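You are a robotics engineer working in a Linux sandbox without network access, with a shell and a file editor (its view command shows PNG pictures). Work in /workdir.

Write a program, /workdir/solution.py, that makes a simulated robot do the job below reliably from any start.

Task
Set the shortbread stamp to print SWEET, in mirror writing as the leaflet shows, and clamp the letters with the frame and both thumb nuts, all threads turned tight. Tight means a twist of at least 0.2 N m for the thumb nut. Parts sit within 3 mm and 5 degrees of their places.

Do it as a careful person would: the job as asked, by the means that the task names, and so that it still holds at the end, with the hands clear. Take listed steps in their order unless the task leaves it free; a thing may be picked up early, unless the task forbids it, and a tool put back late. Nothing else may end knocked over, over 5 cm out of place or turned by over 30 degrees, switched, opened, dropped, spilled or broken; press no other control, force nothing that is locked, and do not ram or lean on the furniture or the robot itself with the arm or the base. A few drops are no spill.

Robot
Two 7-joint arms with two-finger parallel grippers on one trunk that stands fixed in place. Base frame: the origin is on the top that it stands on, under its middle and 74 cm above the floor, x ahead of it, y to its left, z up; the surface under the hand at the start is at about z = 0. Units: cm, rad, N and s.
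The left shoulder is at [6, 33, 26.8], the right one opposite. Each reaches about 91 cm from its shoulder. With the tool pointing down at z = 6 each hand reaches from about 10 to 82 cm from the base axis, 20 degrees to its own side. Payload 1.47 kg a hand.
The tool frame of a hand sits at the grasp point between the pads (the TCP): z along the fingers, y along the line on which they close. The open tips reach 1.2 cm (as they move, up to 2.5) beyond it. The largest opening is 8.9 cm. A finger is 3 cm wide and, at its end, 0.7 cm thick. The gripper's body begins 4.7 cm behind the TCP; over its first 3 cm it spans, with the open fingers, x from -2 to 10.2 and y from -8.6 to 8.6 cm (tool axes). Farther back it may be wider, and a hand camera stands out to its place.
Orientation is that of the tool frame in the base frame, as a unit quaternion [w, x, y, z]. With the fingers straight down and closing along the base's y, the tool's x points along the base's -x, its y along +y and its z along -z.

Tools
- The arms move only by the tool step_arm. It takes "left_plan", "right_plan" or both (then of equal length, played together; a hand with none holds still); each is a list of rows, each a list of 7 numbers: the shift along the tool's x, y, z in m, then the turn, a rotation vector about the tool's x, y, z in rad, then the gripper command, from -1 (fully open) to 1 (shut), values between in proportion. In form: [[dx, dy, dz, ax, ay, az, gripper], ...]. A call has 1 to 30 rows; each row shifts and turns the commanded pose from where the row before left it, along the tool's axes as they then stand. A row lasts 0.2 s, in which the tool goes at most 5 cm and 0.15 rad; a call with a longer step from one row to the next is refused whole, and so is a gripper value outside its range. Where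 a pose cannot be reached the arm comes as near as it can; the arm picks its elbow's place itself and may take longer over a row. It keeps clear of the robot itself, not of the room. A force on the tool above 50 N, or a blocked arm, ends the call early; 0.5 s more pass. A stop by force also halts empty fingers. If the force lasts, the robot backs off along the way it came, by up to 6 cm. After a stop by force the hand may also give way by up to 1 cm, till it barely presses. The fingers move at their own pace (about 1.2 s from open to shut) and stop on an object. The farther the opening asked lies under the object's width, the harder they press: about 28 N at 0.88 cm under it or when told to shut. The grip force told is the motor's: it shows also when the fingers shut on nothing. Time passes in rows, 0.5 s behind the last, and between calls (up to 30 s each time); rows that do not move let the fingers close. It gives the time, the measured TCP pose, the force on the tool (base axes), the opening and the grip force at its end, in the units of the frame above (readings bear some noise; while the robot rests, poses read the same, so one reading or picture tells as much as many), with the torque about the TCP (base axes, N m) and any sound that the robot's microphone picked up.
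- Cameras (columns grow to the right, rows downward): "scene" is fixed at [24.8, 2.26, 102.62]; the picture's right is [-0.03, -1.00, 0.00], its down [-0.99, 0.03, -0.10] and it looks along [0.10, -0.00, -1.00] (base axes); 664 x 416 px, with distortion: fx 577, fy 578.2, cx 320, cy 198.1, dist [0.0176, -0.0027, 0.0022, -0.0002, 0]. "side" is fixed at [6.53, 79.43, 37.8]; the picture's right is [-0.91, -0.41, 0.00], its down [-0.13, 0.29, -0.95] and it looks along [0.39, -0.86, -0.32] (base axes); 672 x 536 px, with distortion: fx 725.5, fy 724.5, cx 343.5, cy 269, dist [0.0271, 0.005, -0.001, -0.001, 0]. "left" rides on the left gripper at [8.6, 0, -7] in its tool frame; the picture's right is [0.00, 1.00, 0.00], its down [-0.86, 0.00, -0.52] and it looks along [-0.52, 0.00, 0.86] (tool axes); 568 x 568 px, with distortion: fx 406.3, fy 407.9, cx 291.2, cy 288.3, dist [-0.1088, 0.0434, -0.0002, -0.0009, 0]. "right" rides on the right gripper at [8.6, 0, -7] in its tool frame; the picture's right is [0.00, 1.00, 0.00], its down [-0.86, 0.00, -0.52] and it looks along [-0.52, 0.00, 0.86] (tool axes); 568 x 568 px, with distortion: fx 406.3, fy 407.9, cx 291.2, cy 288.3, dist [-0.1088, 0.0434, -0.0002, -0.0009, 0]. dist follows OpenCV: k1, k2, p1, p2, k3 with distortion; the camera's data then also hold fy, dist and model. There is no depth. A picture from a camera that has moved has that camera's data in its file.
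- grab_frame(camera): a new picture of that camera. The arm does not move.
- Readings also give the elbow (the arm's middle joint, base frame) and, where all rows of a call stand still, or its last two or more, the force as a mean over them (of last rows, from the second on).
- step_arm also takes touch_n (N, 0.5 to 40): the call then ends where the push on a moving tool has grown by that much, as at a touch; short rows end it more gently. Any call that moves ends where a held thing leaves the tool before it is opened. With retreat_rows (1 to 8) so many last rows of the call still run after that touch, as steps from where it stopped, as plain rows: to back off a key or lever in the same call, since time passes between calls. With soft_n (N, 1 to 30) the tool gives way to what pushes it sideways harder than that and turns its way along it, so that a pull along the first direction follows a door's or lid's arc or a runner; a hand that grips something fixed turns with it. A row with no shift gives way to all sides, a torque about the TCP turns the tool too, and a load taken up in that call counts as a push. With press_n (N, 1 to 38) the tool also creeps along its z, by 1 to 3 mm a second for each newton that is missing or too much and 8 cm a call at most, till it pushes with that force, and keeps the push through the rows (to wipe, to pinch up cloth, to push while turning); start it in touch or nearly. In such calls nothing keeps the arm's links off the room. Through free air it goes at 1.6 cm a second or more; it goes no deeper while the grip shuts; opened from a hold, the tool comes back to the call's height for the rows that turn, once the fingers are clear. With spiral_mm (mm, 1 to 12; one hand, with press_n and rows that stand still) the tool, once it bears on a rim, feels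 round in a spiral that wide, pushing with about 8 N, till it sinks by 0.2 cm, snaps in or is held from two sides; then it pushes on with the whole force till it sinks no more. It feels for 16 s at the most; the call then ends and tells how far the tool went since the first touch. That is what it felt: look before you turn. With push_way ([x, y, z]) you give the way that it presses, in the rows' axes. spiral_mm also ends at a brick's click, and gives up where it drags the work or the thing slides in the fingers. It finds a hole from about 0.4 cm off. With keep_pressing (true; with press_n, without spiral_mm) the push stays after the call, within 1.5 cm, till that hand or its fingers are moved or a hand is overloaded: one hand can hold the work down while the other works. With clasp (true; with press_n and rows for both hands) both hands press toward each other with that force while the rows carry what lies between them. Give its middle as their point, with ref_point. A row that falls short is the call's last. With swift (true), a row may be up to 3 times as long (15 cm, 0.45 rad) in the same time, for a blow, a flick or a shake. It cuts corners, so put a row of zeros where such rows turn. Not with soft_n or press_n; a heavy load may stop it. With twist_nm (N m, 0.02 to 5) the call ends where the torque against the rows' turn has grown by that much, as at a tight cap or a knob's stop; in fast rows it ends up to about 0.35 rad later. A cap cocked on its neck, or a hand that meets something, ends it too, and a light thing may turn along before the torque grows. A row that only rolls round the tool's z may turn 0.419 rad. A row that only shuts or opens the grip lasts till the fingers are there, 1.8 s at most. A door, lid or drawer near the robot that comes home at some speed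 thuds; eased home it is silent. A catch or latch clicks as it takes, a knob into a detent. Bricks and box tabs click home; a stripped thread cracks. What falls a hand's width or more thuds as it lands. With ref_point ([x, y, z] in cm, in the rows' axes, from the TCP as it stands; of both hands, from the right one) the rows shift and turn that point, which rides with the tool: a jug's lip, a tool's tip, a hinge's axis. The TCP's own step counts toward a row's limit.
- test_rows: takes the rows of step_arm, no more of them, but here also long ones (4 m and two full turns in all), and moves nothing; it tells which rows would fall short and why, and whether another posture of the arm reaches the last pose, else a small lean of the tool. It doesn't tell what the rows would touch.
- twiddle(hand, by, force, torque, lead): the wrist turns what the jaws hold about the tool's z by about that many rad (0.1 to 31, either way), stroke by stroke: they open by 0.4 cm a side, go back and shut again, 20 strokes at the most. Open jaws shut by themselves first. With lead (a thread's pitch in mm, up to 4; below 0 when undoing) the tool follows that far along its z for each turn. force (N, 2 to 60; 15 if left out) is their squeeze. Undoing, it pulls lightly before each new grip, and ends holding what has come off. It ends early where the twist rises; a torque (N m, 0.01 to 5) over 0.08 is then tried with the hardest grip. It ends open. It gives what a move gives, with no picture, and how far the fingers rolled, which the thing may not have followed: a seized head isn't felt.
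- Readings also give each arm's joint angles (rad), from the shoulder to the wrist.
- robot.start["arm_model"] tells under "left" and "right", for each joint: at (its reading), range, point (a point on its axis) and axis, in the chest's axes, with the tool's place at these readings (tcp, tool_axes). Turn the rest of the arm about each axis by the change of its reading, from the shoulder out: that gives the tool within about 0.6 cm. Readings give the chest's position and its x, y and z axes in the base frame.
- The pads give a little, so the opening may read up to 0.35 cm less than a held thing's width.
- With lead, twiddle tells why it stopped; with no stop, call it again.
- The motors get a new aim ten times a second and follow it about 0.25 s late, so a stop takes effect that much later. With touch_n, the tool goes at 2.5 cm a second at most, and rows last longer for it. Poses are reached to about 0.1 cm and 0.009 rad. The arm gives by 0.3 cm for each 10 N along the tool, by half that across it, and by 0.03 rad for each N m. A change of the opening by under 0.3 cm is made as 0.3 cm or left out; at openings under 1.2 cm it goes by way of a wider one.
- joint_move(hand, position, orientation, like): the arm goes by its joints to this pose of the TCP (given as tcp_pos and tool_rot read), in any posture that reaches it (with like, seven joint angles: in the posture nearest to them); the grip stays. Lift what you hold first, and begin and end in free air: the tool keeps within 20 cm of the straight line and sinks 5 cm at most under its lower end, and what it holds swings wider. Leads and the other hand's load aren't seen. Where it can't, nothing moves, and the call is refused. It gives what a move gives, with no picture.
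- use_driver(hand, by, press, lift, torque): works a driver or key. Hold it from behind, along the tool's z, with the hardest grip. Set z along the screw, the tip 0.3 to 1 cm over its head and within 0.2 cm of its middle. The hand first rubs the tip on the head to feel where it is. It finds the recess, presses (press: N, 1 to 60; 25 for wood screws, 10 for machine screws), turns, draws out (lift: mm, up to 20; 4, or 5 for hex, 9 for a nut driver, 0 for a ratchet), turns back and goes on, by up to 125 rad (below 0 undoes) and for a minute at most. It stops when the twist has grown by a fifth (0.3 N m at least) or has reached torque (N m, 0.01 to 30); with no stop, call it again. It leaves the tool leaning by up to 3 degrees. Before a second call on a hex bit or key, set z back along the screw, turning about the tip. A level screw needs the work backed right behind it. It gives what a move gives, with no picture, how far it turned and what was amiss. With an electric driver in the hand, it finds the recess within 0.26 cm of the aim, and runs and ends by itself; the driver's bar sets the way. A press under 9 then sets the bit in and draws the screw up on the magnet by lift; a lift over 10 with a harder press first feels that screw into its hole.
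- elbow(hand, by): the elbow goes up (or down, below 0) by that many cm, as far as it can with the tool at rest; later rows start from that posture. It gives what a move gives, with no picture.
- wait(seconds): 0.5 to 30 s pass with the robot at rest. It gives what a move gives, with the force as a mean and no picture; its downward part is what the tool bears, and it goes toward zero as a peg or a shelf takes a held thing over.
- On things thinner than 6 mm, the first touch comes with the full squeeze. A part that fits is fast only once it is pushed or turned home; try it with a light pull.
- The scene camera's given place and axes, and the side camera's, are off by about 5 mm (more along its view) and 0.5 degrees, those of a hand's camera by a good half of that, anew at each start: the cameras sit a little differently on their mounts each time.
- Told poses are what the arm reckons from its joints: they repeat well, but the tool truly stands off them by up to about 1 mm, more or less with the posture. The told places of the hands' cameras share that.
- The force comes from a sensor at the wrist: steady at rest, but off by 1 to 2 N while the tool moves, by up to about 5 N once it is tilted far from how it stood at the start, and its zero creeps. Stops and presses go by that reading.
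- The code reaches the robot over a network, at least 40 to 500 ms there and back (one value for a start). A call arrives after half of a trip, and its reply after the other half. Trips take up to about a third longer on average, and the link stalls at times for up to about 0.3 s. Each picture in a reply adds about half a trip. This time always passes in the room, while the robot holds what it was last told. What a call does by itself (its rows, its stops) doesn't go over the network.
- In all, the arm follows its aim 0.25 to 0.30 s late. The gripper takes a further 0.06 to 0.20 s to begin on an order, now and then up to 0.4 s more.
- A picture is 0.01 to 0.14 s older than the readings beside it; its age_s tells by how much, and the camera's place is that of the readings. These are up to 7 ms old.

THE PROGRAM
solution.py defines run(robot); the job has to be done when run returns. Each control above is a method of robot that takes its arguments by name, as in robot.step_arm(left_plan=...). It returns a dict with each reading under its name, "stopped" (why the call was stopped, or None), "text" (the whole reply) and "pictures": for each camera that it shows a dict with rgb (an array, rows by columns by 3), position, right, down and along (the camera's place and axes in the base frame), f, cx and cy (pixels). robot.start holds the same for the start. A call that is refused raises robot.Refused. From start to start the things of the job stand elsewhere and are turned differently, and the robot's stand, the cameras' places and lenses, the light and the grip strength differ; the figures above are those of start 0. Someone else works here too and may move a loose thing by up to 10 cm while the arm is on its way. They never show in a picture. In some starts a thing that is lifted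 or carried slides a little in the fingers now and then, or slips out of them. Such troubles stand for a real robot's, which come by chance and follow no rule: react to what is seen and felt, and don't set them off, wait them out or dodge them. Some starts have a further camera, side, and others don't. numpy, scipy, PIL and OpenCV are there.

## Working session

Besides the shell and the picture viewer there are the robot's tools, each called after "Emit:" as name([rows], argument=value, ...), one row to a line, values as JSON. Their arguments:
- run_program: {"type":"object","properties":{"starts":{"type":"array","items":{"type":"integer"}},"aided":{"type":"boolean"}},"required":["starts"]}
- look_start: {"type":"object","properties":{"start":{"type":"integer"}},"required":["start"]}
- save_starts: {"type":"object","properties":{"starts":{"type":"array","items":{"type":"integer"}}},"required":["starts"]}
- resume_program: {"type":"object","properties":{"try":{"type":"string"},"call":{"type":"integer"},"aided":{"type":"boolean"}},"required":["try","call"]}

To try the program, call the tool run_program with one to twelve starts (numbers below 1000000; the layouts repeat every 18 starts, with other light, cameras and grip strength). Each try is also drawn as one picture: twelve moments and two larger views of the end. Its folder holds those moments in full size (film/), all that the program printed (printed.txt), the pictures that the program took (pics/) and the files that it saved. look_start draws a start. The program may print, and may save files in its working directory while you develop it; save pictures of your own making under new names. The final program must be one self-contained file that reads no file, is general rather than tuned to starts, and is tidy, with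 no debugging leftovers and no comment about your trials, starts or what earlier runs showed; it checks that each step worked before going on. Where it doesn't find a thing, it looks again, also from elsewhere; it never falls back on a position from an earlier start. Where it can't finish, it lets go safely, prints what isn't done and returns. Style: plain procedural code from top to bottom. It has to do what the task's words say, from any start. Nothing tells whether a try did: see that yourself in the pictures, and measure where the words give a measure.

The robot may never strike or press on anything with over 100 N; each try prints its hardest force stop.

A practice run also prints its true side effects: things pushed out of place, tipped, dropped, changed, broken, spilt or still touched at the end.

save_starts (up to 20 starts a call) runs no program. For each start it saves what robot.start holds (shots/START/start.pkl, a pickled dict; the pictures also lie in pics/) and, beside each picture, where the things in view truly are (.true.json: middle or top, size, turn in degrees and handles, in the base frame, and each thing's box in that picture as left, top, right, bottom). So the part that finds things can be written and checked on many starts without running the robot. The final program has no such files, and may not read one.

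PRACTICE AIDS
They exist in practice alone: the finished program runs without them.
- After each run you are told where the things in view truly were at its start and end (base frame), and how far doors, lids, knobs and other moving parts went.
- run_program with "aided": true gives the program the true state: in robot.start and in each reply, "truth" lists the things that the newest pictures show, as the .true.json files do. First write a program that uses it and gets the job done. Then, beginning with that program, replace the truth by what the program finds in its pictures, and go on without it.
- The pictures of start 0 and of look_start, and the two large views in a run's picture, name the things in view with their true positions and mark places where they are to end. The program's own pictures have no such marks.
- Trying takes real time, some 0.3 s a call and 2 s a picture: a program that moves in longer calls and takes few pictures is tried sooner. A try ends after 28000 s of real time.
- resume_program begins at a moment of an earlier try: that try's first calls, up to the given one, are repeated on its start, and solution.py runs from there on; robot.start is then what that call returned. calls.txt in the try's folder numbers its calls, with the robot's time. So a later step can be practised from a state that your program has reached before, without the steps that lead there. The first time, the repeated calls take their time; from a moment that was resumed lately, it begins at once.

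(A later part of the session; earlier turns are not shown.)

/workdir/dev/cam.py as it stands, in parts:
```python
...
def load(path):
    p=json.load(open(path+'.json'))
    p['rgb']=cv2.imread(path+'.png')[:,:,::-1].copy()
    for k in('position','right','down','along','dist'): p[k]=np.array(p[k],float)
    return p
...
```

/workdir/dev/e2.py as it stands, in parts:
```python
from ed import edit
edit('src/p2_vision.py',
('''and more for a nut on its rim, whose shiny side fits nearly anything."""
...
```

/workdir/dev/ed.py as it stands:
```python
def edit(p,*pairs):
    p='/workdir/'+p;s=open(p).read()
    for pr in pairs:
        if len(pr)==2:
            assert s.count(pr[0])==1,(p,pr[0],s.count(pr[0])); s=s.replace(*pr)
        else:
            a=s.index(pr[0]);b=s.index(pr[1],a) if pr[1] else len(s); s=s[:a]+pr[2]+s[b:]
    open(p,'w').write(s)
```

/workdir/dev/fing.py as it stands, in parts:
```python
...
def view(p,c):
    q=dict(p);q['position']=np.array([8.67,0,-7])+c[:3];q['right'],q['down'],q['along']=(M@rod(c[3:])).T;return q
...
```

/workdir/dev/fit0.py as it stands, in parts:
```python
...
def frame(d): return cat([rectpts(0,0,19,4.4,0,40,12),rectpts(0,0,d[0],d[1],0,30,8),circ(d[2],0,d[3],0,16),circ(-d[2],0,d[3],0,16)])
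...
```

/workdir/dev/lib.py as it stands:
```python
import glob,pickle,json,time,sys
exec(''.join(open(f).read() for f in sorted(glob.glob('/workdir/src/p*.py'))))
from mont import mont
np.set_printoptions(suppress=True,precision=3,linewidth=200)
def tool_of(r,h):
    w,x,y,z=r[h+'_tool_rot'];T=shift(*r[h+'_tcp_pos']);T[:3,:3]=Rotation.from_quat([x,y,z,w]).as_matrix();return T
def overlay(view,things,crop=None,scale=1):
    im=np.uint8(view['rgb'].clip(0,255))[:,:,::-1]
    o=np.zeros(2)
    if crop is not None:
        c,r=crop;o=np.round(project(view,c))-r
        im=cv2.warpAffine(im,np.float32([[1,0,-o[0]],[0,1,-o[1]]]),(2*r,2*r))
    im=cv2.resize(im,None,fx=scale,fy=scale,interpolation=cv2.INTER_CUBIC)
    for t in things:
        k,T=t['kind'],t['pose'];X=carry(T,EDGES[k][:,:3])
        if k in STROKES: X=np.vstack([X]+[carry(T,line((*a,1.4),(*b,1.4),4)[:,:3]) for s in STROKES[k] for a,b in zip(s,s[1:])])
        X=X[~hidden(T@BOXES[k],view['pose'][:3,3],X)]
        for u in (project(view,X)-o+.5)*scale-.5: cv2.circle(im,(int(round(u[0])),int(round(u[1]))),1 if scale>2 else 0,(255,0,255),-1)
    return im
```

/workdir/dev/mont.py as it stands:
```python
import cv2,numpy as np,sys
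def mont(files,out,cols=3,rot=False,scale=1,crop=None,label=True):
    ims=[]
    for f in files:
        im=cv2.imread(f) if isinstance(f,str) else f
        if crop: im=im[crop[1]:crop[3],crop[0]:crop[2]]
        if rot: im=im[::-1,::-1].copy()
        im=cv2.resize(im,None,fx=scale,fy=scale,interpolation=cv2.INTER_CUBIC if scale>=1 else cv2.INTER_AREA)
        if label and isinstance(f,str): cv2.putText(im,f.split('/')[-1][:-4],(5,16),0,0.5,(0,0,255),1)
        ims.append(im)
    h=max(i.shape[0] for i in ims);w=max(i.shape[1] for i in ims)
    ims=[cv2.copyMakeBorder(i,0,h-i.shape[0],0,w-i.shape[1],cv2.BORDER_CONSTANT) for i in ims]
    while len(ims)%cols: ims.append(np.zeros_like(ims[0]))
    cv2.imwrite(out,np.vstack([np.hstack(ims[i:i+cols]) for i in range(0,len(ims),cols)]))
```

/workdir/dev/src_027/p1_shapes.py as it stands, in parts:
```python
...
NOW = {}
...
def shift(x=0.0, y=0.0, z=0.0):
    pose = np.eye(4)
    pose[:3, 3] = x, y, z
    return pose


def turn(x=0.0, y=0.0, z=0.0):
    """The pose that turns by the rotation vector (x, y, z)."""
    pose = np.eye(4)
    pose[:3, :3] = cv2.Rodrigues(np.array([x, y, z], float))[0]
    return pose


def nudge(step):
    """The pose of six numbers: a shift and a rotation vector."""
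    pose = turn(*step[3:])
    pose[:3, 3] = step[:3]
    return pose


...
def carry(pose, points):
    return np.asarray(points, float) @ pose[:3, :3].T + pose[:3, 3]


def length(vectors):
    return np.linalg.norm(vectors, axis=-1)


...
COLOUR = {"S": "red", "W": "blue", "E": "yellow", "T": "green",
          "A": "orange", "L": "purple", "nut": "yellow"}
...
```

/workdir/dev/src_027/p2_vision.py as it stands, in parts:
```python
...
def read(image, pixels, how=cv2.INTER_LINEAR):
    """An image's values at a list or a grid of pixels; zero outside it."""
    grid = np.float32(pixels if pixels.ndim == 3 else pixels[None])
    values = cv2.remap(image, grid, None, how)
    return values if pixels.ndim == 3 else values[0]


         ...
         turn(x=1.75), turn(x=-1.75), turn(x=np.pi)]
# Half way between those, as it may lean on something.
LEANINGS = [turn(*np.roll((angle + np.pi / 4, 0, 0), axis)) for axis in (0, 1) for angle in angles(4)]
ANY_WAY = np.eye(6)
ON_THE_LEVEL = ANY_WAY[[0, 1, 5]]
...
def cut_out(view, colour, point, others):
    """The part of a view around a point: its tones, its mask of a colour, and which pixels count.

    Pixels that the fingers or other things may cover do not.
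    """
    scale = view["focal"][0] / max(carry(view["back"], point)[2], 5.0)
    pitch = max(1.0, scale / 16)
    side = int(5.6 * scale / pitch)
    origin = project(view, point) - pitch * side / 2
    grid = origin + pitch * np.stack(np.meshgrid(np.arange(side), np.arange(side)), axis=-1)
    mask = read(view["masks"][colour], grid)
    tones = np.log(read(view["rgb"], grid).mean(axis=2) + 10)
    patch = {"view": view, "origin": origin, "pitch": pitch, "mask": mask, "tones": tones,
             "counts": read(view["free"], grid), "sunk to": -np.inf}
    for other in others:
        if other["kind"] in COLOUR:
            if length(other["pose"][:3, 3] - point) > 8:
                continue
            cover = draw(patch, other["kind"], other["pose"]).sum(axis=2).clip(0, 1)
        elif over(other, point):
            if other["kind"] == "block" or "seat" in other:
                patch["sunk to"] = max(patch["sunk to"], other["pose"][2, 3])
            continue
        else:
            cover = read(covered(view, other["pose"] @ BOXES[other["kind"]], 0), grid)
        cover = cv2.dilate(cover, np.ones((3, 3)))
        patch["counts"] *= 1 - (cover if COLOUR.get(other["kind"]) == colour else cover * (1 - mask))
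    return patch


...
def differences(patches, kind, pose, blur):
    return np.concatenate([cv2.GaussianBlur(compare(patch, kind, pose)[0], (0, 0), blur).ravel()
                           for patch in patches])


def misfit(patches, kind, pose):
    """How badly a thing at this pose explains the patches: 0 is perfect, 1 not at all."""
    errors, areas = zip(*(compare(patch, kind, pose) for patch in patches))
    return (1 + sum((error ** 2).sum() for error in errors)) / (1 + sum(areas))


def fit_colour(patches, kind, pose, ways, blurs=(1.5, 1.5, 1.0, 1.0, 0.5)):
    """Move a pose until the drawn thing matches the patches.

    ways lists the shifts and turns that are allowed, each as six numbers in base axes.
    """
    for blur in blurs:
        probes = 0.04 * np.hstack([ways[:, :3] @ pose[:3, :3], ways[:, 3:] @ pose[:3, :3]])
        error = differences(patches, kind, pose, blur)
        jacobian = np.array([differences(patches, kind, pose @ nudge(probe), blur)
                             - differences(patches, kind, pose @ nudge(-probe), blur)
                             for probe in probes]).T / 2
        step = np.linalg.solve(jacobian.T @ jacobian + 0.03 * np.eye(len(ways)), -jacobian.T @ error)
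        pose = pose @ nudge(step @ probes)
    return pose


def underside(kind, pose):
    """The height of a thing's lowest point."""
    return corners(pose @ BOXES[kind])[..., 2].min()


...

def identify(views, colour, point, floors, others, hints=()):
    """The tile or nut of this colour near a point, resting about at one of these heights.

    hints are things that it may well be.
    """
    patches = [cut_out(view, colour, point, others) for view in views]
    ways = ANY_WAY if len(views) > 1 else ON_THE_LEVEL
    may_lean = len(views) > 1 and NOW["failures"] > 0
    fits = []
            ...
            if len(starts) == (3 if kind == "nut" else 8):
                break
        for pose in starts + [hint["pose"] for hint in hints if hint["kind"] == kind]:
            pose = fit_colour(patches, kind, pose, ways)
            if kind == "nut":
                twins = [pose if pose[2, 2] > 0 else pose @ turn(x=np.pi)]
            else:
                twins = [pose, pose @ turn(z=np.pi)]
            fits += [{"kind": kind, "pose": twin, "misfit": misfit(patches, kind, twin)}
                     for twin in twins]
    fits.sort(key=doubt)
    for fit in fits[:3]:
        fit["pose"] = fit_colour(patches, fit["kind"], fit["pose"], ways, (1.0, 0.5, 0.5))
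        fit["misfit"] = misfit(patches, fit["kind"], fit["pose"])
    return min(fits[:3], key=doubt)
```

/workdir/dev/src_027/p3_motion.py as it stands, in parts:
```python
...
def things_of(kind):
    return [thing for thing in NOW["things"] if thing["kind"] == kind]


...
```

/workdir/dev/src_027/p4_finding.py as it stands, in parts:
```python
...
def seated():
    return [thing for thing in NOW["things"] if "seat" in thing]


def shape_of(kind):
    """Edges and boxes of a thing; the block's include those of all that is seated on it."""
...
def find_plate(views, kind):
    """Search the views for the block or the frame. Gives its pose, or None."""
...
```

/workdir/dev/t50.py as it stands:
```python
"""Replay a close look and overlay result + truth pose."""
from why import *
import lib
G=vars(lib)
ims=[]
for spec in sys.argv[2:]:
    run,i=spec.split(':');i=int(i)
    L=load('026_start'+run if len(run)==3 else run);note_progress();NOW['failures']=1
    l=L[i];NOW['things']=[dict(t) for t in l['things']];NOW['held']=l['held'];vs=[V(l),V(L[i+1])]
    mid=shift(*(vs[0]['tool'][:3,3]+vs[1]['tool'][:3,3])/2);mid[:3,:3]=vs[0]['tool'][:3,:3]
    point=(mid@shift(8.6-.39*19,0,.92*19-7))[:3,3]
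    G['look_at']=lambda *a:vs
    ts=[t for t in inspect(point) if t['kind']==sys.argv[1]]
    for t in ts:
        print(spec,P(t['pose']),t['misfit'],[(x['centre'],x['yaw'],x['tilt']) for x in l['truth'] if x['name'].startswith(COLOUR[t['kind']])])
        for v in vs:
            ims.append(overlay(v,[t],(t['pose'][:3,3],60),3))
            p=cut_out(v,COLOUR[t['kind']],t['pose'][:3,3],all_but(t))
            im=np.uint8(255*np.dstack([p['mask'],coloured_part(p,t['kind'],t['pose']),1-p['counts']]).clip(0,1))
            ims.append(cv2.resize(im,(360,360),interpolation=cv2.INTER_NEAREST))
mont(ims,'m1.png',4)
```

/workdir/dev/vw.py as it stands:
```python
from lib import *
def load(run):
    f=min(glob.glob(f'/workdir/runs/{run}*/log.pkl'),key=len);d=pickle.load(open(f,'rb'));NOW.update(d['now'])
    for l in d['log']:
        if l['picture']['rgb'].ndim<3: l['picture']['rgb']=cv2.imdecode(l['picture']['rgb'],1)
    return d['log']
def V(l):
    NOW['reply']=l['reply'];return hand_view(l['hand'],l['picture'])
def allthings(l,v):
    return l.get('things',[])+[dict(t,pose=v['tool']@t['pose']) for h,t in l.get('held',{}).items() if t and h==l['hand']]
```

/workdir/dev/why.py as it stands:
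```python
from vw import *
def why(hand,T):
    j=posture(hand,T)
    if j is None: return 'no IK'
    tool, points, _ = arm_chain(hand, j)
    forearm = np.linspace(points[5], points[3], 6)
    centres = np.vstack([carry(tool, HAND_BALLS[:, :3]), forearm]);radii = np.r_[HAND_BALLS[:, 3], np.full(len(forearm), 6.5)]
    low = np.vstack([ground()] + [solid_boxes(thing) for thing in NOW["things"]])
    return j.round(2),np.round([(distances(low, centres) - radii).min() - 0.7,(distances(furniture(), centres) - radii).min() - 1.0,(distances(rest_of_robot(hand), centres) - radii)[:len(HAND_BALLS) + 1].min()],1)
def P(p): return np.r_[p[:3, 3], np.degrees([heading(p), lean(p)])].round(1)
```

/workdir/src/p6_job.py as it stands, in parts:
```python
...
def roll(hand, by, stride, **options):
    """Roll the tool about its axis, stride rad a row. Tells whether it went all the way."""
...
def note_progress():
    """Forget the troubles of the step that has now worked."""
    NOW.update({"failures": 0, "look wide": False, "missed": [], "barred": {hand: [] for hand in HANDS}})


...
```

View /workdir/dev/m1.png

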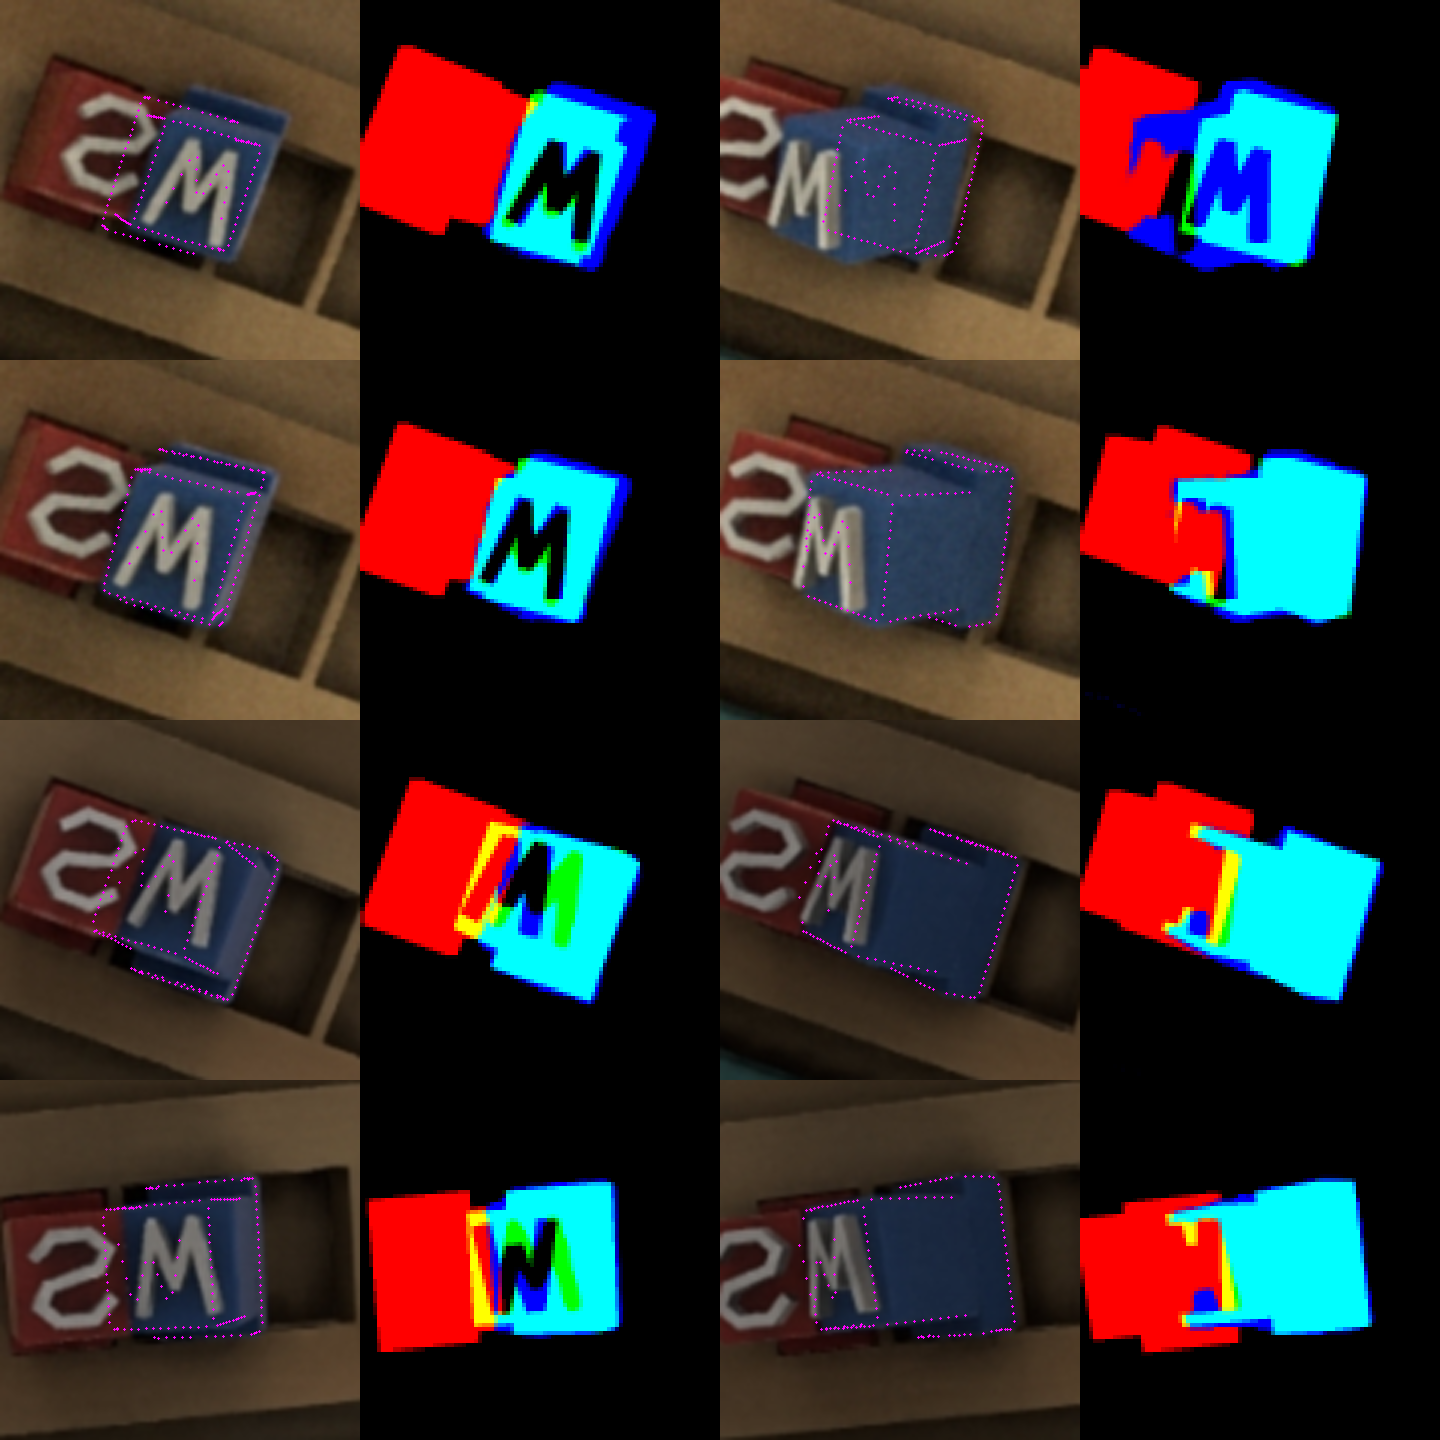

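```bash
cd /workdir/dev && python - <<'E'
from ed import edit
edit('src/p2_vision.py',
('''            if length(other["pose"][:3, 3] - point) > 8:
                continue
''','''            behind = length((other["pose"][:3, 3] - eye)[:2]) > length((point - eye)[:2]) + 0.3
            if length(other["pose"][:3, 3] - point) > 8 or (behind and COLOUR[other["kind"]] != colour):
                continue
'''),
('''    scale = view["focal"][0] / max(carry(view["back"], point)[2], 5.0)
    pitch =''','''    eye, scale = view["pose"][:3, 3], view["focal"][0] / max(carry(view["back"], point)[2], 5.0)
    pitch ='''))
E
python t50.py W 764:28 764:30 752:32 752:42
```

```text
764:28 [ 33.1   6.    2.1 -86.2  10.1] 0.22311379900316167 [([33.2, 5.7, 3.7], -90.0, 30)]
764:30 [ 33.2   5.9   2.  -84.5  13.3] 0.18464834113161985 [([33.2, 5.7, 3.7], -90.0, 30)]
752:32 [ 28.2  13.9   3.5 -90.3  28.3] 0.0729124249641667 [([28.2, 13.9, 3.5], -90.0, 28)]
752:42 [ 28.2  13.9   3.5 -90.8  28. ] 0.07230981260892827 [([28.2, 13.9, 3.5], -90.0, 28)]
```

View /workdir/dev/m1.png

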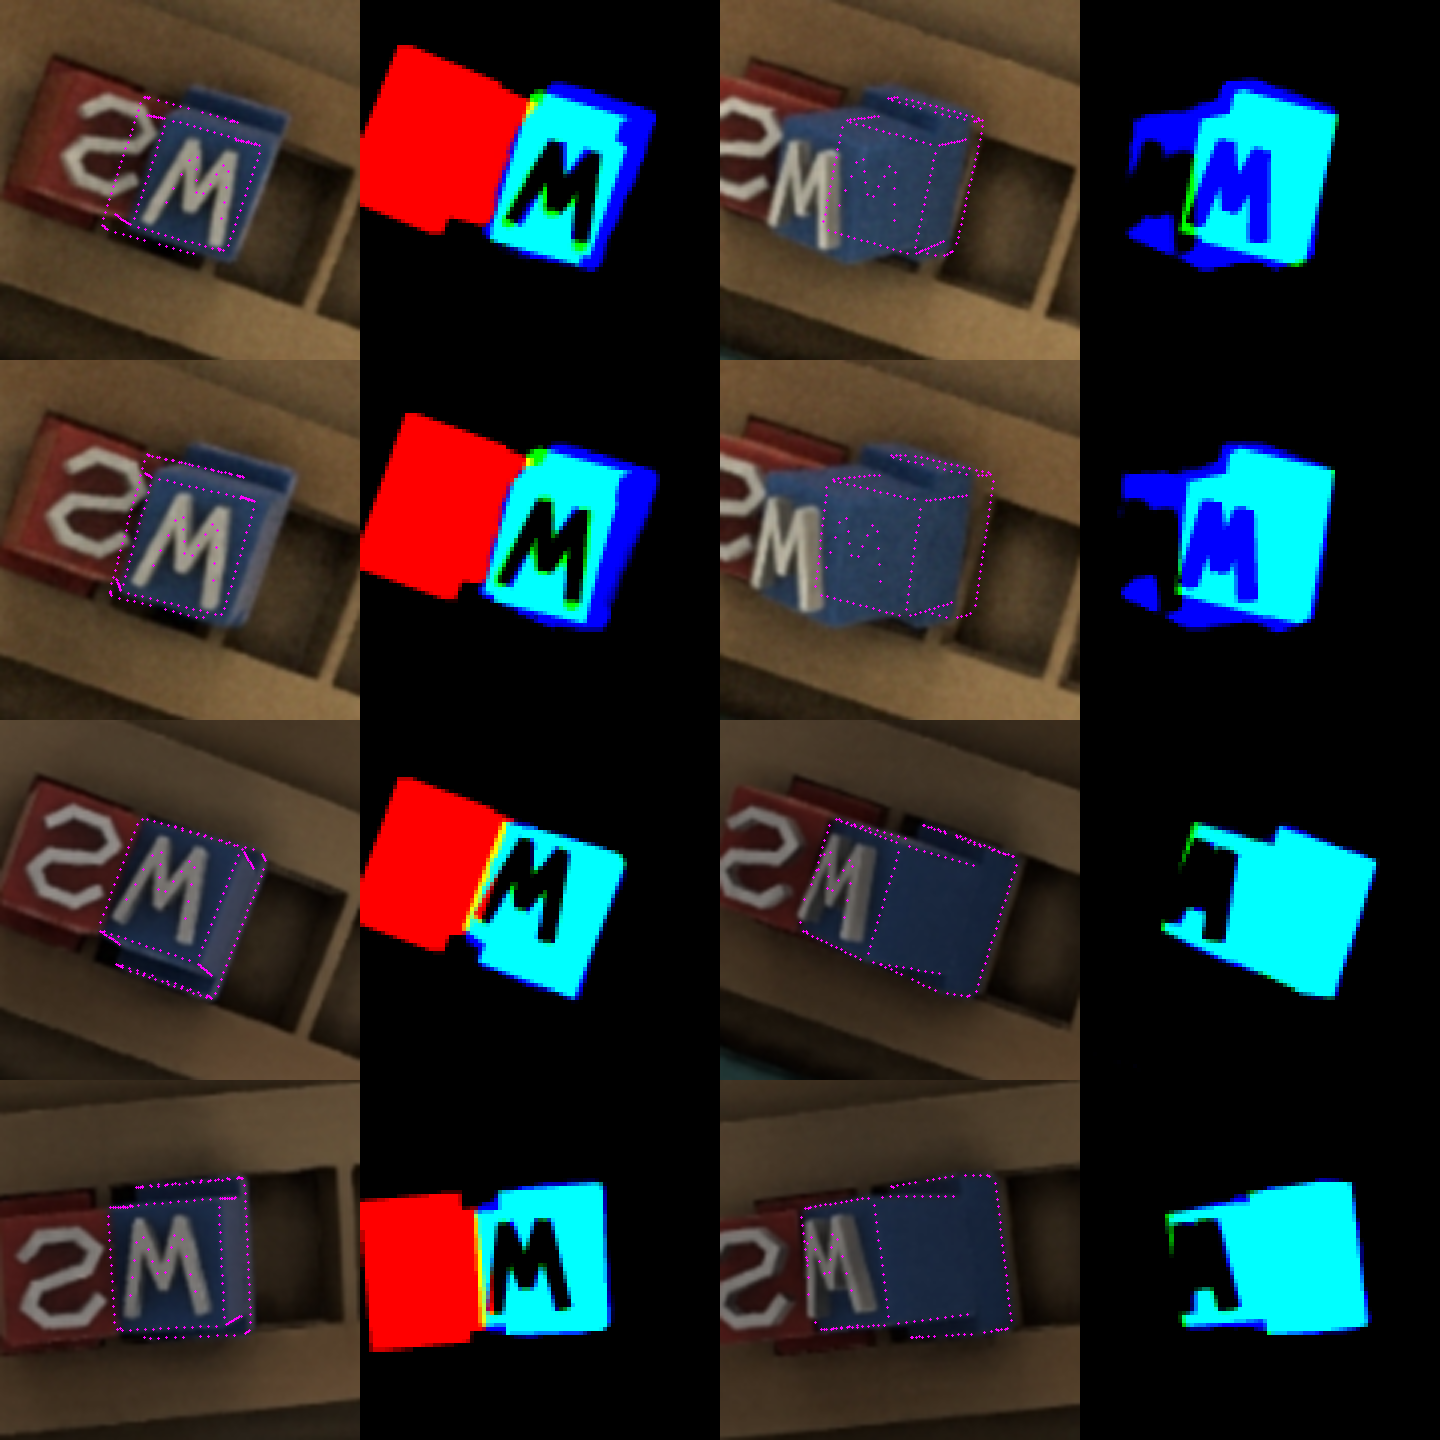

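```bash
cd /workdir/dev && cat > t51.py <<'E'
import lib
G=vars(lib)
from why import P
f=G['fit_colour']
def g(patches,kind,pose,ways,*a):
    r=f(patches,kind,pose,ways,*a)
    if len(patches)>1: print('  ',kind,P(pose),round(G['misfit'](patches,kind,pose),2),'->',P(r),round(G['misfit'](patches,kind,r),2))
    return r
G['fit_colour']=g
h=G['identify']
def i2(views,colour,point,floors,*a):
    print(colour,point,floors);return h(views,colour,point,floors,*a)
G['identify']=i2
exec(open('t50.py').read())
E
python t51.py W 764:28 764:30
```

```text
blue [32.945  6.257  2.588] [np.float64(1.5877938368628508), np.float64(2.387793836862851)]
   W [ 33.1   6.    2.6 -90.  100.3] 0.37 -> [ 33.1   6.1   2.2 -86.6  92.6] 0.33
   W [ 33.1   6.    2.6  90.  100.3] 0.37 -> [33.1  6.1  2.2 92.3 93.4] 0.33
   W [32.9  6.1  2.3  0.  90. ] 0.38 -> [32.9  6.1  2.  43.6 87.5] 0.39
   W [ 32.9   6.1   2.3 180.   90. ] 0.38 -> [  32.9    6.1    2.1 -142.3   87.2] 0.39
   W [ 33.    6.    2.9 -72.    0. ] 0.39 -> [ 33.    6.1   2.4 -72.    3.6] 0.32
   W [ 33.1   6.    2.9 108.    0. ] 0.39 -> [ 33.1   6.1   2.3 106.5   4.1] 0.3
   W [ 33.1   6.1   2.3 180.   90. ] 0.39 -> [ 33.1   6.1   2.  -26.4  90.5] 0.38
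   W [33.1  6.1  2.3  0.  90. ] 0.39 -> [ 33.1   6.1   2.  153.7  90.9] 0.39
   W [ 33.2   5.9   3.  -90.    0. ] 0.5 -> [ 33.1   6.    2.3 -86.8   8.9] 0.27
   W [ 33.1   6.    2.3 -86.8   8.9] 0.27 -> [ 33.1   6.    2.1 -86.2  10.1] 0.22
   W [ 33.1   6.1   2.3 106.5   4.1] 0.3 -> [ 33.1   6.1   2.1 104.    5.3] 0.28
   W [33.1  6.   2.3 93.2  8.9] 0.32 -> [33.1  6.   2.2 95.6  5.9] 0.28
red [33.363  3.708  3.388] [np.float64(1.5877938368628508), np.float64(2.387793836862851)]
   S [33.3  4.   2.9 90.   0. ] 0.45 -> [33.2  3.8  3.1 88.2  2. ] 0.29
   S [ 33.3   4.    2.9 -90.    0. ] 0.45 -> [ 33.2   3.8   3.1 -91.8   2. ] 0.29
   S [33.9  3.8  3.4 90.  45. ] 0.63 -> [33.8  3.7  2.9 91.5 46. ] 0.61
   S [ 33.9   3.8   3.4 -90.   45. ] 0.63 -> [ 33.8   3.7   2.9 -88.5  46. ] 0.61
   S [ 32.7   3.8   3.4 -90.   45. ] 0.64 -> [ 32.7   3.7   2.9 -94.3  45.4] 0.63
   S [32.7  3.8  3.4 90.  45. ] 0.64 -> [32.7  3.7  2.9 85.7 45.4] 0.63
   S [ 33.3   3.2   3.1 -90.   45. ] 0.64 -> [ 33.2   3.2   2.9 -83.4  29.9] 0.62
   S [33.3  3.2  3.1 90.  45. ] 0.64 -> [33.2  3.2  2.9 96.6 29.9] 0.62
   S [ 33.2   3.9   3.  -90.    0. ] 0.37 -> [ 33.2   3.8   3.1 -92.    2.2] 0.29
   S [33.2  3.8  3.1 88.2  2. ] 0.29 -> [33.2  3.8  3.1 88.1  2.1] 0.29
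   S [ 33.2   3.8   3.1 -91.8   2. ] 0.29 -> [ 33.2   3.8   3.1 -91.9   2.1] 0.29
   S [ 33.2   3.8   3.1 -91.8   2. ] 0.29 -> [ 33.2   3.8   3.1 -91.9   2.1] 0.29
764:28 [ 33.1   6.    2.1 -86.2  10.1] 0.22311379900316167 [([33.2, 5.7, 3.7], -90.0, 30)]
blue [33.039  6.096  3.349] [np.float64(1.548929798569721), np.float64(2.348929798569721)]
   W [ 33.2   5.7   3.  108.   45. ] 0.32 -> [ 33.2   5.6   3.3 105.5  28.8] 0.25
   W [ 33.2   5.7   3.  -72.   45. ] 0.33 -> [ 33.2   5.6   3.3 -79.6  31.6] 0.25
   W [  32.7    5.7    3.  -162.    45. ] 0.34 -> [  32.7    5.7    2.6 -159.9   42.5] 0.33
   W [32.8  5.7  3.   0.  45. ] 0.34 -> [32.8  5.9  2.7 -6.7 43.4] 0.28
   W [ 32.6   5.7   3.3 108.   45. ] 0.36 -> [ 32.6   5.7   3.1 108.4  46.7] 0.34
   W [ 32.9   5.9   2.3 180.   90. ] 0.36 -> [  32.8    6.     2.  -153.5   80.5] 0.32
   W [32.9  5.9  2.3  0.  90. ] 0.36 -> [32.8  6.   2.  28.8 80.5] 0.32
   W [ 33.1   5.7   2.9 126.    0. ] 0.36 -> [ 33.    5.8   2.5 123.2   2. ] 0.33
   W [ 33.1   6.    2.1 -86.1   9.6] 0.33 -> [ 33.2   5.9   2.  -84.   13. ] 0.19
   W [ 33.2   5.9   2.  -84.   13. ] 0.19 -> [ 33.2   5.9   2.  -84.5  13.3] 0.18
   W [ 33.2   5.6   3.3 100.4  31.6] 0.25 -> [33.2  5.7  3.4 98.2 28.3] 0.23
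   W [ 33.2   5.6   3.3 105.5  28.8] 0.25 -> [ 33.2   5.6   3.4 104.9  26.7] 0.24
764:30 [ 33.2   5.9   2.  -84.5  13.3] 0.18464834113161985 [([33.2, 5.7, 3.7], -90.0, 30)]
```

```bash
cd /workdir/dev && (time python t46.py 749,752,759 > b1.txt) 2>&1 | grep real & cd /workdir/dev && python t46.py 763,764 > b2.txt; wait; cat b1.txt b2.txt
```

```text
real	3m18.582s
752 32 W [ 28.2  13.9   3.5 -90.3  28.3] [28.2, 13.9, 3.5] -90.0 28 0.03 0.07
752 42 W [ 28.2  13.9   3.5 -90.8  28. ] [28.2, 13.9, 3.5] -90.0 28 0.04 0.07
759 50 nut [ 36.1 -15.5   0.9 -91.1  13.8] [36.1, -15.6, 1.0] -172.0 20 0.12 0.06
79 [0.089 0.462 0.113] [0.161 1.568 0.167]
764 28 W [ 33.1   6.    2.1 -86.2  10.1] [33.2, 5.7, 3.7] -90.0 30 1.62 0.22
764 30 W [ 33.2   5.9   2.  -84.5  13.3] [33.2, 5.7, 3.7] -90.0 30 1.68 0.18
764 39 W [ 33.2   5.7   3.8 -89.5  29.5] [33.2, 5.7, 3.7] -90.0 30 0.09 0.07
764 41 W [ 33.2   5.7   3.7 -90.8  29.3] [33.2, 5.7, 3.7] -90.0 30 0.04 0.06
42 [0.161 1.551 0.121] [0.167 2.145 0.168]
```

```bash
cd /workdir/dev && python - <<'E'
from ed import edit
edit('src/p2_vision.py',
('''        pose = pose @ nudge(step @ probes)
    return pose
''','''        # The drawing's coarse pixels make the step come out too short.
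        pose = min((pose @ nudge(stretch * step @ probes) for stretch in (1, 2, 4)),
                   key=lambda pose: length(differences(patches, kind, pose, blur)))
    return pose
'''))
E
python t51.py W 764:28 764:30 | grep -v " S "; (python t46.py 749,752,759 > b1.txt) & python t46.py 763,764 > b2.txt; wait; cat b1.txt b2.txt
```

```text
blue [32.945  6.257  2.588] [np.float64(1.5877938368628508), np.float64(2.387793836862851)]
   W [ 33.1   6.    2.6 -90.  100.3] 0.37 -> [ 33.1   6.1   2.1 -86.8  92.5] 0.34
   W [ 33.1   6.    2.6  90.  100.3] 0.37 -> [33.2  6.1  2.1 92.5 93. ] 0.34
   W [32.9  6.1  2.3  0.  90. ] 0.38 -> [32.9  6.2  2.  35.3 86.9] 0.39
   W [ 32.9   6.1   2.3 180.   90. ] 0.38 -> [  32.8    6.2    2.  -152.3   85.7] 0.39
   W [ 33.    6.    2.9 -72.    0. ] 0.39 -> [ 33.1   6.    1.9 -84.7   9.5] 0.22
   W [ 33.1   6.    2.9 108.    0. ] 0.39 -> [ 33.    6.1   2.  102.8   5.6] 0.28
   W [ 33.1   6.1   2.3 180.   90. ] 0.39 -> [33.1  6.1  2.  21.9 90.2] 0.38
   W [33.1  6.1  2.3  0.  90. ] 0.39 -> [  33.1    6.1    1.9 -172.5   91. ] 0.39
   W [ 33.2   5.9   3.  -90.    0. ] 0.5 -> [ 33.1   6.    1.9 -85.8  10. ] 0.22
   W [ 33.1   6.    1.9 -85.8  10. ] 0.22 -> [ 33.1   6.    1.9 -85.7   9.8] 0.22
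   W [ 33.1   6.    1.9 -84.7   9.5] 0.22 -> [ 33.1   6.    1.9 -85.6   9.5] 0.22
   W [ 33.    6.1   2.  102.8   5.6] 0.28 -> [ 33.    6.1   2.  103.2   5.4] 0.28
red [33.363  3.708  3.388] [np.float64(1.5877938368628508), np.float64(2.387793836862851)]
764:28 [ 33.1   6.    1.9 -85.7   9.8] 0.2162871381384118 [([33.2, 5.7, 3.7], -90.0, 30)]
blue [33.039  6.096  3.349] [np.float64(1.548929798569721), np.float64(2.348929798569721)]
   W [ 33.2   5.7   3.  108.   45. ] 0.32 -> [ 33.2   5.7   3.5 100.   26.7] 0.23
   W [ 33.2   5.7   3.  -72.   45. ] 0.33 -> [ 33.2   5.7   3.7 -92.   29.7] 0.07
   W [  32.7    5.7    3.  -162.    45. ] 0.34 -> [  32.6    5.8    1.9 -160.9   28. ] 0.36
   W [32.8  5.7  3.   0.  45. ] 0.34 -> [32.8  5.9  2.4 -3.5 43.5] 0.28
   W [ 32.6   5.7   3.3 108.   45. ] 0.36 -> [ 32.6   6.    2.9 102.8  46.5] 0.3
   W [ 32.9   5.9   2.3 180.   90. ] 0.36 -> [  32.8    6.     2.  -148.2   82.4] 0.33
   W [32.9  5.9  2.3  0.  90. ] 0.36 -> [32.8  6.   2.  30.1 81.7] 0.32
   W [ 33.1   5.7   2.9 126.    0. ] 0.36 -> [ 33.    5.8   2.1 111.5   7. ] 0.28
   W [ 33.1   6.    2.1 -86.1   9.6] 0.33 -> [ 33.2   5.9   2.  -84.1  13.1] 0.19
   W [ 33.2   5.7   3.7 -92.   29.7] 0.07 -> [ 33.2   5.7   3.7 -90.8  29.3] 0.07
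   W [ 33.2   5.9   2.  -84.1  13.1] 0.19 -> [ 33.1   5.9   2.1 -84.6  13.6] 0.18
   W [33.2  5.7  3.7 88.  29.7] 0.2 -> [33.2  5.7  3.6 90.6 27.7] 0.2
764:30 [ 33.2   5.7   3.7 -90.8  29.3] 0.06793744770191605 [([33.2, 5.7, 3.7], -90.0, 30)]
752 32 W [ 28.2  13.9   3.5 -90.3  28.3] [28.2, 13.9, 3.5] -90.0 28 0.03 0.07
752 42 W [ 28.2  13.9   3.5 -90.7  28.2] [28.2, 13.9, 3.5] -90.0 28 0.03 0.07
759 50 nut [ 36.1 -15.5   0.9 -90.4  13.9] [36.1, -15.6, 1.0] -172.0 20 0.12 0.06
79 [0.088 0.457 0.112] [0.149 1.429 0.167]
764 28 W [ 33.1   6.    1.9 -85.7   9.8] [33.2, 5.7, 3.7] -90.0 30 1.87 0.22
764 30 W [ 33.2   5.7   3.7 -90.8  29.3] [33.2, 5.7, 3.7] -90.0 30 0.04 0.07
764 39 W [ 33.2   5.7   3.8 -90.4  30.1] [33.2, 5.7, 3.7] -90.0 30 0.1 0.07
764 41 W [ 33.2   5.7   3.7 -90.8  29.3] [33.2, 5.7, 3.7] -90.0 30 0.05 0.06
42 [0.129 1.171 0.118] [0.166 2.044 0.162]
```

```bash
cd /workdir/dev && python - <<'E'
from ed import edit
edit('src/p2_vision.py',
('''# Half way between those, as it may lean on something.
LEANINGS = [turn(*np.roll((angle + np.pi / 4, 0, 0), axis)) for axis in (0, 1) for angle in angles(4)]
''','''# Between those, as it may lean on something.
LEANINGS = [turn(*np.roll((angle + tilt, 0, 0), axis))
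            for axis in (0, 1) for angle in angles(4) for tilt in (-0.52, 0.52)]
'''),
('''def identify(views''','''def rated_fit(patches, kind, pose, floor):
    """The thing at this pose with its misfit, which grows where it would sink into what it rests on."""
    sunk = max(0, floor - 0.5 - underside(kind, pose))
    return {"kind": kind, "pose": pose, "misfit": misfit(patches, kind, pose) + 0.5 * sunk}


def identify(views'''),
('''            fits += [{"kind": kind, "pose": twin, "misfit": misfit(patches, kind, twin)}
                     for twin in twins]
''',None,'''            fits += [rated_fit(patches, kind, twin, floors[0]) for twin in twins]
    finer = []
    for fit in sorted(fits, key=doubt)[:3]:
        pose = fit_colour(patches, fit["kind"], fit["pose"], ways, (1.0, 0.5, 0.5))
        finer.append(rated_fit(patches, fit["kind"], pose, floors[0]))
    return min(finer, key=doubt)
'''))
E
python t51.py W 764:28 764:30 | grep -v " S "; (python t46.py 749,752,759 > b1.txt) & python t46.py 763,764 > b2.txt; wait; cat b1.txt b2.txt
```

```text
blue [32.945  6.257  2.588] [np.float64(1.5877938368628508), np.float64(2.387793836862851)]
   W [ 33.3   5.6   3.9 -72.   29.8] 0.29 -> [ 33.2   5.7   3.8 -90.4  29.8] 0.07
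   W [ 33.2   5.7   3.9 108.   29.8] 0.3 -> [33.2  5.7  3.7 90.7 28.2] 0.22
   W [ 33.1   6.    2.6 -90.  100.3] 0.37 -> [ 33.1   6.1   2.1 -86.8  92.5] 0.34
   W [ 33.1   6.    2.6  90.  100.3] 0.37 -> [33.2  6.1  2.1 92.5 93. ] 0.34
   W [32.9  6.1  2.3  0.  90. ] 0.38 -> [32.9  6.2  2.  35.3 86.9] 0.39
   W [ 32.9   6.1   2.3 180.   90. ] 0.38 -> [  32.8    6.2    2.  -152.3   85.7] 0.39
   W [ 33.    6.    2.9 -72.    0. ] 0.39 -> [ 33.1   6.    1.9 -84.7   9.5] 0.22
   W [ 33.1   6.    2.9 108.    0. ] 0.39 -> [ 33.    6.1   2.  102.8   5.6] 0.28
   W [ 33.2   5.9   3.  -90.    0. ] 0.5 -> [ 33.1   6.    1.9 -85.8  10. ] 0.22
   W [ 33.2   5.7   3.8 -90.4  29.8] 0.07 -> [ 33.2   5.7   3.8 -90.4  29.9] 0.07
   W [ 33.2   5.7   3.7 -89.3  28.2] 0.1 -> [ 33.2   5.7   3.8 -90.4  29.8] 0.07
   W [33.2  5.7  3.8 89.6 29.8] 0.22 -> [33.2  5.7  3.7 91.  28.6] 0.22
red [33.363  3.708  3.388] [np.float64(1.5877938368628508), np.float64(2.387793836862851)]
764:28 [ 33.2   5.7   3.8 -90.4  29.9] 0.06717507836235344 [([33.2, 5.7, 3.7], -90.0, 30)]
blue [33.039  6.096  3.349] [np.float64(1.548929798569721), np.float64(2.348929798569721)]
   W [ 33.2   5.8   3.1 -72.   29.8] 0.29 -> [ 33.2   5.7   3.6 -91.1  29.2] 0.07
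   W [ 33.2   5.6   3.9 108.   29.8] 0.3 -> [33.2  5.7  3.5 95.8 27.3] 0.22
   W [32.9  5.5  3.3 18.  29.8] 0.34 -> [32.9  5.6  3.1 20.2 13.8] 0.32
   W [  32.8    5.7    2.9 -162.    60.2] 0.35 -> [  33.     5.9    1.9 -178.6   20.9] 0.34
   W [33.1  5.6  3.1  0.  29.8] 0.35 -> [33.   5.6  2.8 18.2 12.1] 0.34
   W [  33.1    5.5    3.3 -144.    29.8] 0.35 -> [  33.     5.4    3.4 -156.8   22.8] 0.32
   W [32.7  5.8  2.9  0.  60.2] 0.36 -> [32.8  5.9  2.5 -2.9 45.2] 0.28
   W [ 32.9   5.9   2.3 180.   90. ] 0.36 -> [  32.8    6.     2.  -148.2   82.4] 0.33
   W [ 33.1   6.    2.1 -86.1   9.6] 0.33 -> [ 33.2   5.9   2.  -84.1  13.1] 0.19
   W [ 33.2   5.7   3.6 -91.1  29.2] 0.07 -> [ 33.2   5.7   3.7 -90.8  29.4] 0.07
   W [ 33.2   5.7   3.5 -84.2  27.3] 0.14 -> [ 33.2   5.7   3.7 -90.7  29.2] 0.07
   W [33.2  5.7  3.6 88.9 29.2] 0.19 -> [33.2  5.7  3.6 90.7 27.9] 0.2
764:30 [ 33.2   5.7   3.7 -90.8  29.4] 0.06792569103107331 [([33.2, 5.7, 3.7], -90.0, 30)]
752 32 W [ 28.2  13.9   3.5 -90.4  28.3] [28.2, 13.9, 3.5] -90.0 28 0.03 0.07
752 42 W [ 28.2  13.9   3.5 -90.6  28. ] [28.2, 13.9, 3.5] -90.0 28 0.03 0.07
759 50 nut [ 36.1 -15.5   0.9 -90.4  13.9] [36.1, -15.6, 1.0] -172.0 20 0.12 0.06
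79 [0.088 0.457 0.112] [0.149 1.478 0.167]
764 28 W [ 33.2   5.7   3.8 -90.4  29.9] [33.2, 5.7, 3.7] -90.0 30 0.08 0.07
764 30 W [ 33.2   5.7   3.7 -90.8  29.4] [33.2, 5.7, 3.7] -90.0 30 0.04 0.07
764 39 W [ 33.2   5.7   3.8 -90.3  30.1] [33.2, 5.7, 3.7] -90.0 30 0.1 0.07
764 41 W [ 33.2   5.7   3.8 -90.8  29.5] [33.2, 5.7, 3.7] -90.0 30 0.05 0.06
42 [0.085 0.673 0.111] [0.138 1.535 0.155]
```

```bash
cd /workdir/dev && cat > t52.py <<'E'
"""List surveys with frame truth; replay find_plate for the frame."""
from why import *
import lib
G=vars(lib)
def surveys(L):
    out=[];cur=[]
    for i,l in enumerate(L):
        if l['tag']=='survey': cur.append(i)
        elif cur: out.append(cur);cur=[]
    if cur: out.append(cur)
    return out
verbose=len(sys.argv)>2
if __name__=='__main__':
  cs=G['colour_share'];fp=G['fit_plate']
  def fp2(views,kind,pose,*a):
    r=fp(views,kind,pose,*a)
    if verbose: print('     ',P(pose),'->',P(r[0]),round(r[1],2),round(r[2]/len(shape_of(kind)[0]),2),'colour',round(cs(views[0],kind,r[0]),2),views[0]['pose'][:3,3])
    return r
  G['fit_plate']=fp2
  for run in sys.argv[1].split(','):
    L=load('026_start'+run if len(run)==3 else run)
    for s in surveys(L):
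        if verbose and str(s[-1]) not in sys.argv[2:]: continue
        note_progress();NOW['look wide']=len(s)>6
        NOW['things']=[dict(t) for t in L[s[0]]['things']];NOW['held']=L[s[0]]['held']
        if any(t['kind']=='frame' for t in seated()): continue
        NOW["things"] = things_of("block") + seated() if seated() else []
        tr=[x for i in s for x in L[i]['truth'] if x['name']=='letter frame']
        vs=[V(L[i]) for i in s];t0=time.time()
        p=find_plate(vs,'frame')
        print(run,s[0],s[-1],tr and (tr[-1]['centre'],tr[-1]['yaw'],tr[-1]['tilt']),None if p is None else P(p@shift(z=-.25)),round(time.time()-t0),flush=True)
E
(python t52.py 749,752,759 > b1.txt) & python t52.py 763,764 > b2.txt; wait; cat b1.txt b2.txt
```

```text
749 0 4 ([49.5, -11.5, 2.3], -90.0, 0) [ 49.5 -11.6   2.2 -90.    0. ] 1
749 20 24 ([49.5, -11.5, 2.3], -90.0, 0) [ 49.5 -11.5   2.2 -90.    0. ] 1
749 43 57 ([49.5, -11.5, 2.3], -90.0, 0) [ 49.4 -11.5   2.2 -90.    0. ] 7
749 103 107 ([35.2, 6.0, 0.7], -90.0, 11) [ 35.1   6.    0.7 -90.   11.8] 1
749 112 116 ([31.0, 6.1, 0.3], -90.0, 0) [ 30.9   6.1   0.2 -89.7   0. ] 1
749 122 126 ([35.4, 3.8, 0.7], -90.0, 11) [ 35.3   3.8   0.6 -90.5  12.6] 1
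749 131 135 ([31.1, 3.9, 0.3], -90.0, 0) [ 31.1   3.8   0.2 -90.3   0. ] 1
752 0 4 ([44.5, -1.5, 2.3], -90.0, 0) [ 44.5  -1.5   2.3 -90.    0. ] 1
752 25 29 ([44.5, -1.5, 2.3], -90.0, 0) [ 44.4  -1.5   2.2 -90.    0. ] 1
752 35 39 ([44.5, -1.5, 2.3], -90.0, 0) [ 44.4  -1.5   2.2 -90.    0. ] 1
752 45 49 ([44.5, -1.5, 2.3], -90.0, 0) [ 44.5  -1.5   2.2 -90.    0. ] 1
752 109 113 ([44.5, -1.5, 2.3], -90.0, 0) [ 44.4  -1.5   2.2 -90.    0. ] 1
752 133 137 ([23.2, 17.8, 0.3], -91.0, 0) [ 23.1  17.9   0.2 -91.3   0. ] 1
752 147 151 ([24.0, 20.9, 1.5], -90.0, 34) [ 23.8  20.9   1.4 -90.1  34. ] 2
752 154 158 ([24.0, 20.9, 1.5], -90.0, 34) [ 23.7  21.    1.4 -90.   30.2] 4
752 165 169 ([23.9, 20.9, 1.4], -90.0, 34) [ 23.7  20.9   1.4 -90.4  33.2] 2
759 0 4 ([49.6, -8.5, 2.3], -91.0, 0) [ 49.5  -8.4   2.2 -90.6   0. ] 1
759 21 25 ([49.6, -8.5, 2.3], -91.0, 0) [ 49.5  -8.5   2.4 -90.7   0. ] 1
759 35 39 ([49.6, -8.5, 2.3], -91.0, 0) [ 49.5  -8.3   2.4 -90.7   0. ] 1
759 77 81 ([49.6, -8.5, 2.3], -91.0, 0) [ 49.5  -8.4   2.4 -90.7   0. ] 1
759 109 113 ([32.6, 8.7, 0.3], -90.0, 180) [ 32.4   8.7   0.3 -89.3   0. ] 1
759 119 123 ([36.1, 10.0, 1.9], -89.0, 128) None 4
759 126 140 ([36.1, 10.0, 1.9], -89.0, 128) [ 18.5 -57.6   1.5 -58.8  96.3] 6
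759 145 159 ([36.1, 10.0, 1.9], -89.0, 128) [ 36.   10.1   1.7 -88.7  51.9] 6
763 0 4 ([49.5, -6.5, 2.3], -90.0, 0) [ 49.4  -6.5   2.3 -90.1   0. ] 1
763 21 25 ([49.5, -6.5, 2.3], -90.0, 0) [ 49.5  -6.6   2.2 -90.2   0. ] 1
763 79 83 ([36.7, 1.2, 2.0], -86.0, 56) None 4
763 86 100 ([36.7, 1.2, 2.0], -86.0, 56) None 18
763 103 117 ([36.7, 1.2, 2.0], -86.0, 56) None 19
764 0 4 ([49.5, -1.5, 2.3], -90.0, 0) [ 49.4  -1.5   2.2 -89.9   0. ] 1
764 21 25 ([49.5, -1.5, 2.3], -90.0, 0) [ 49.5  -1.5   2.3 -90.    0. ] 1
764 32 36 ([49.5, -1.5, 2.3], -90.0, 0) [ 49.4  -1.7   2.2 -90.    0. ] 1
764 90 94 ([28.3, 3.3, 0.3], -91.0, 0) [ 28.4   3.1   0.1 -91.3   0. ] 2
764 104 108 ([28.1, 4.5, 0.3], 90.0, 0) [ 28.    4.5   0.2 -90.    0. ] 1
```

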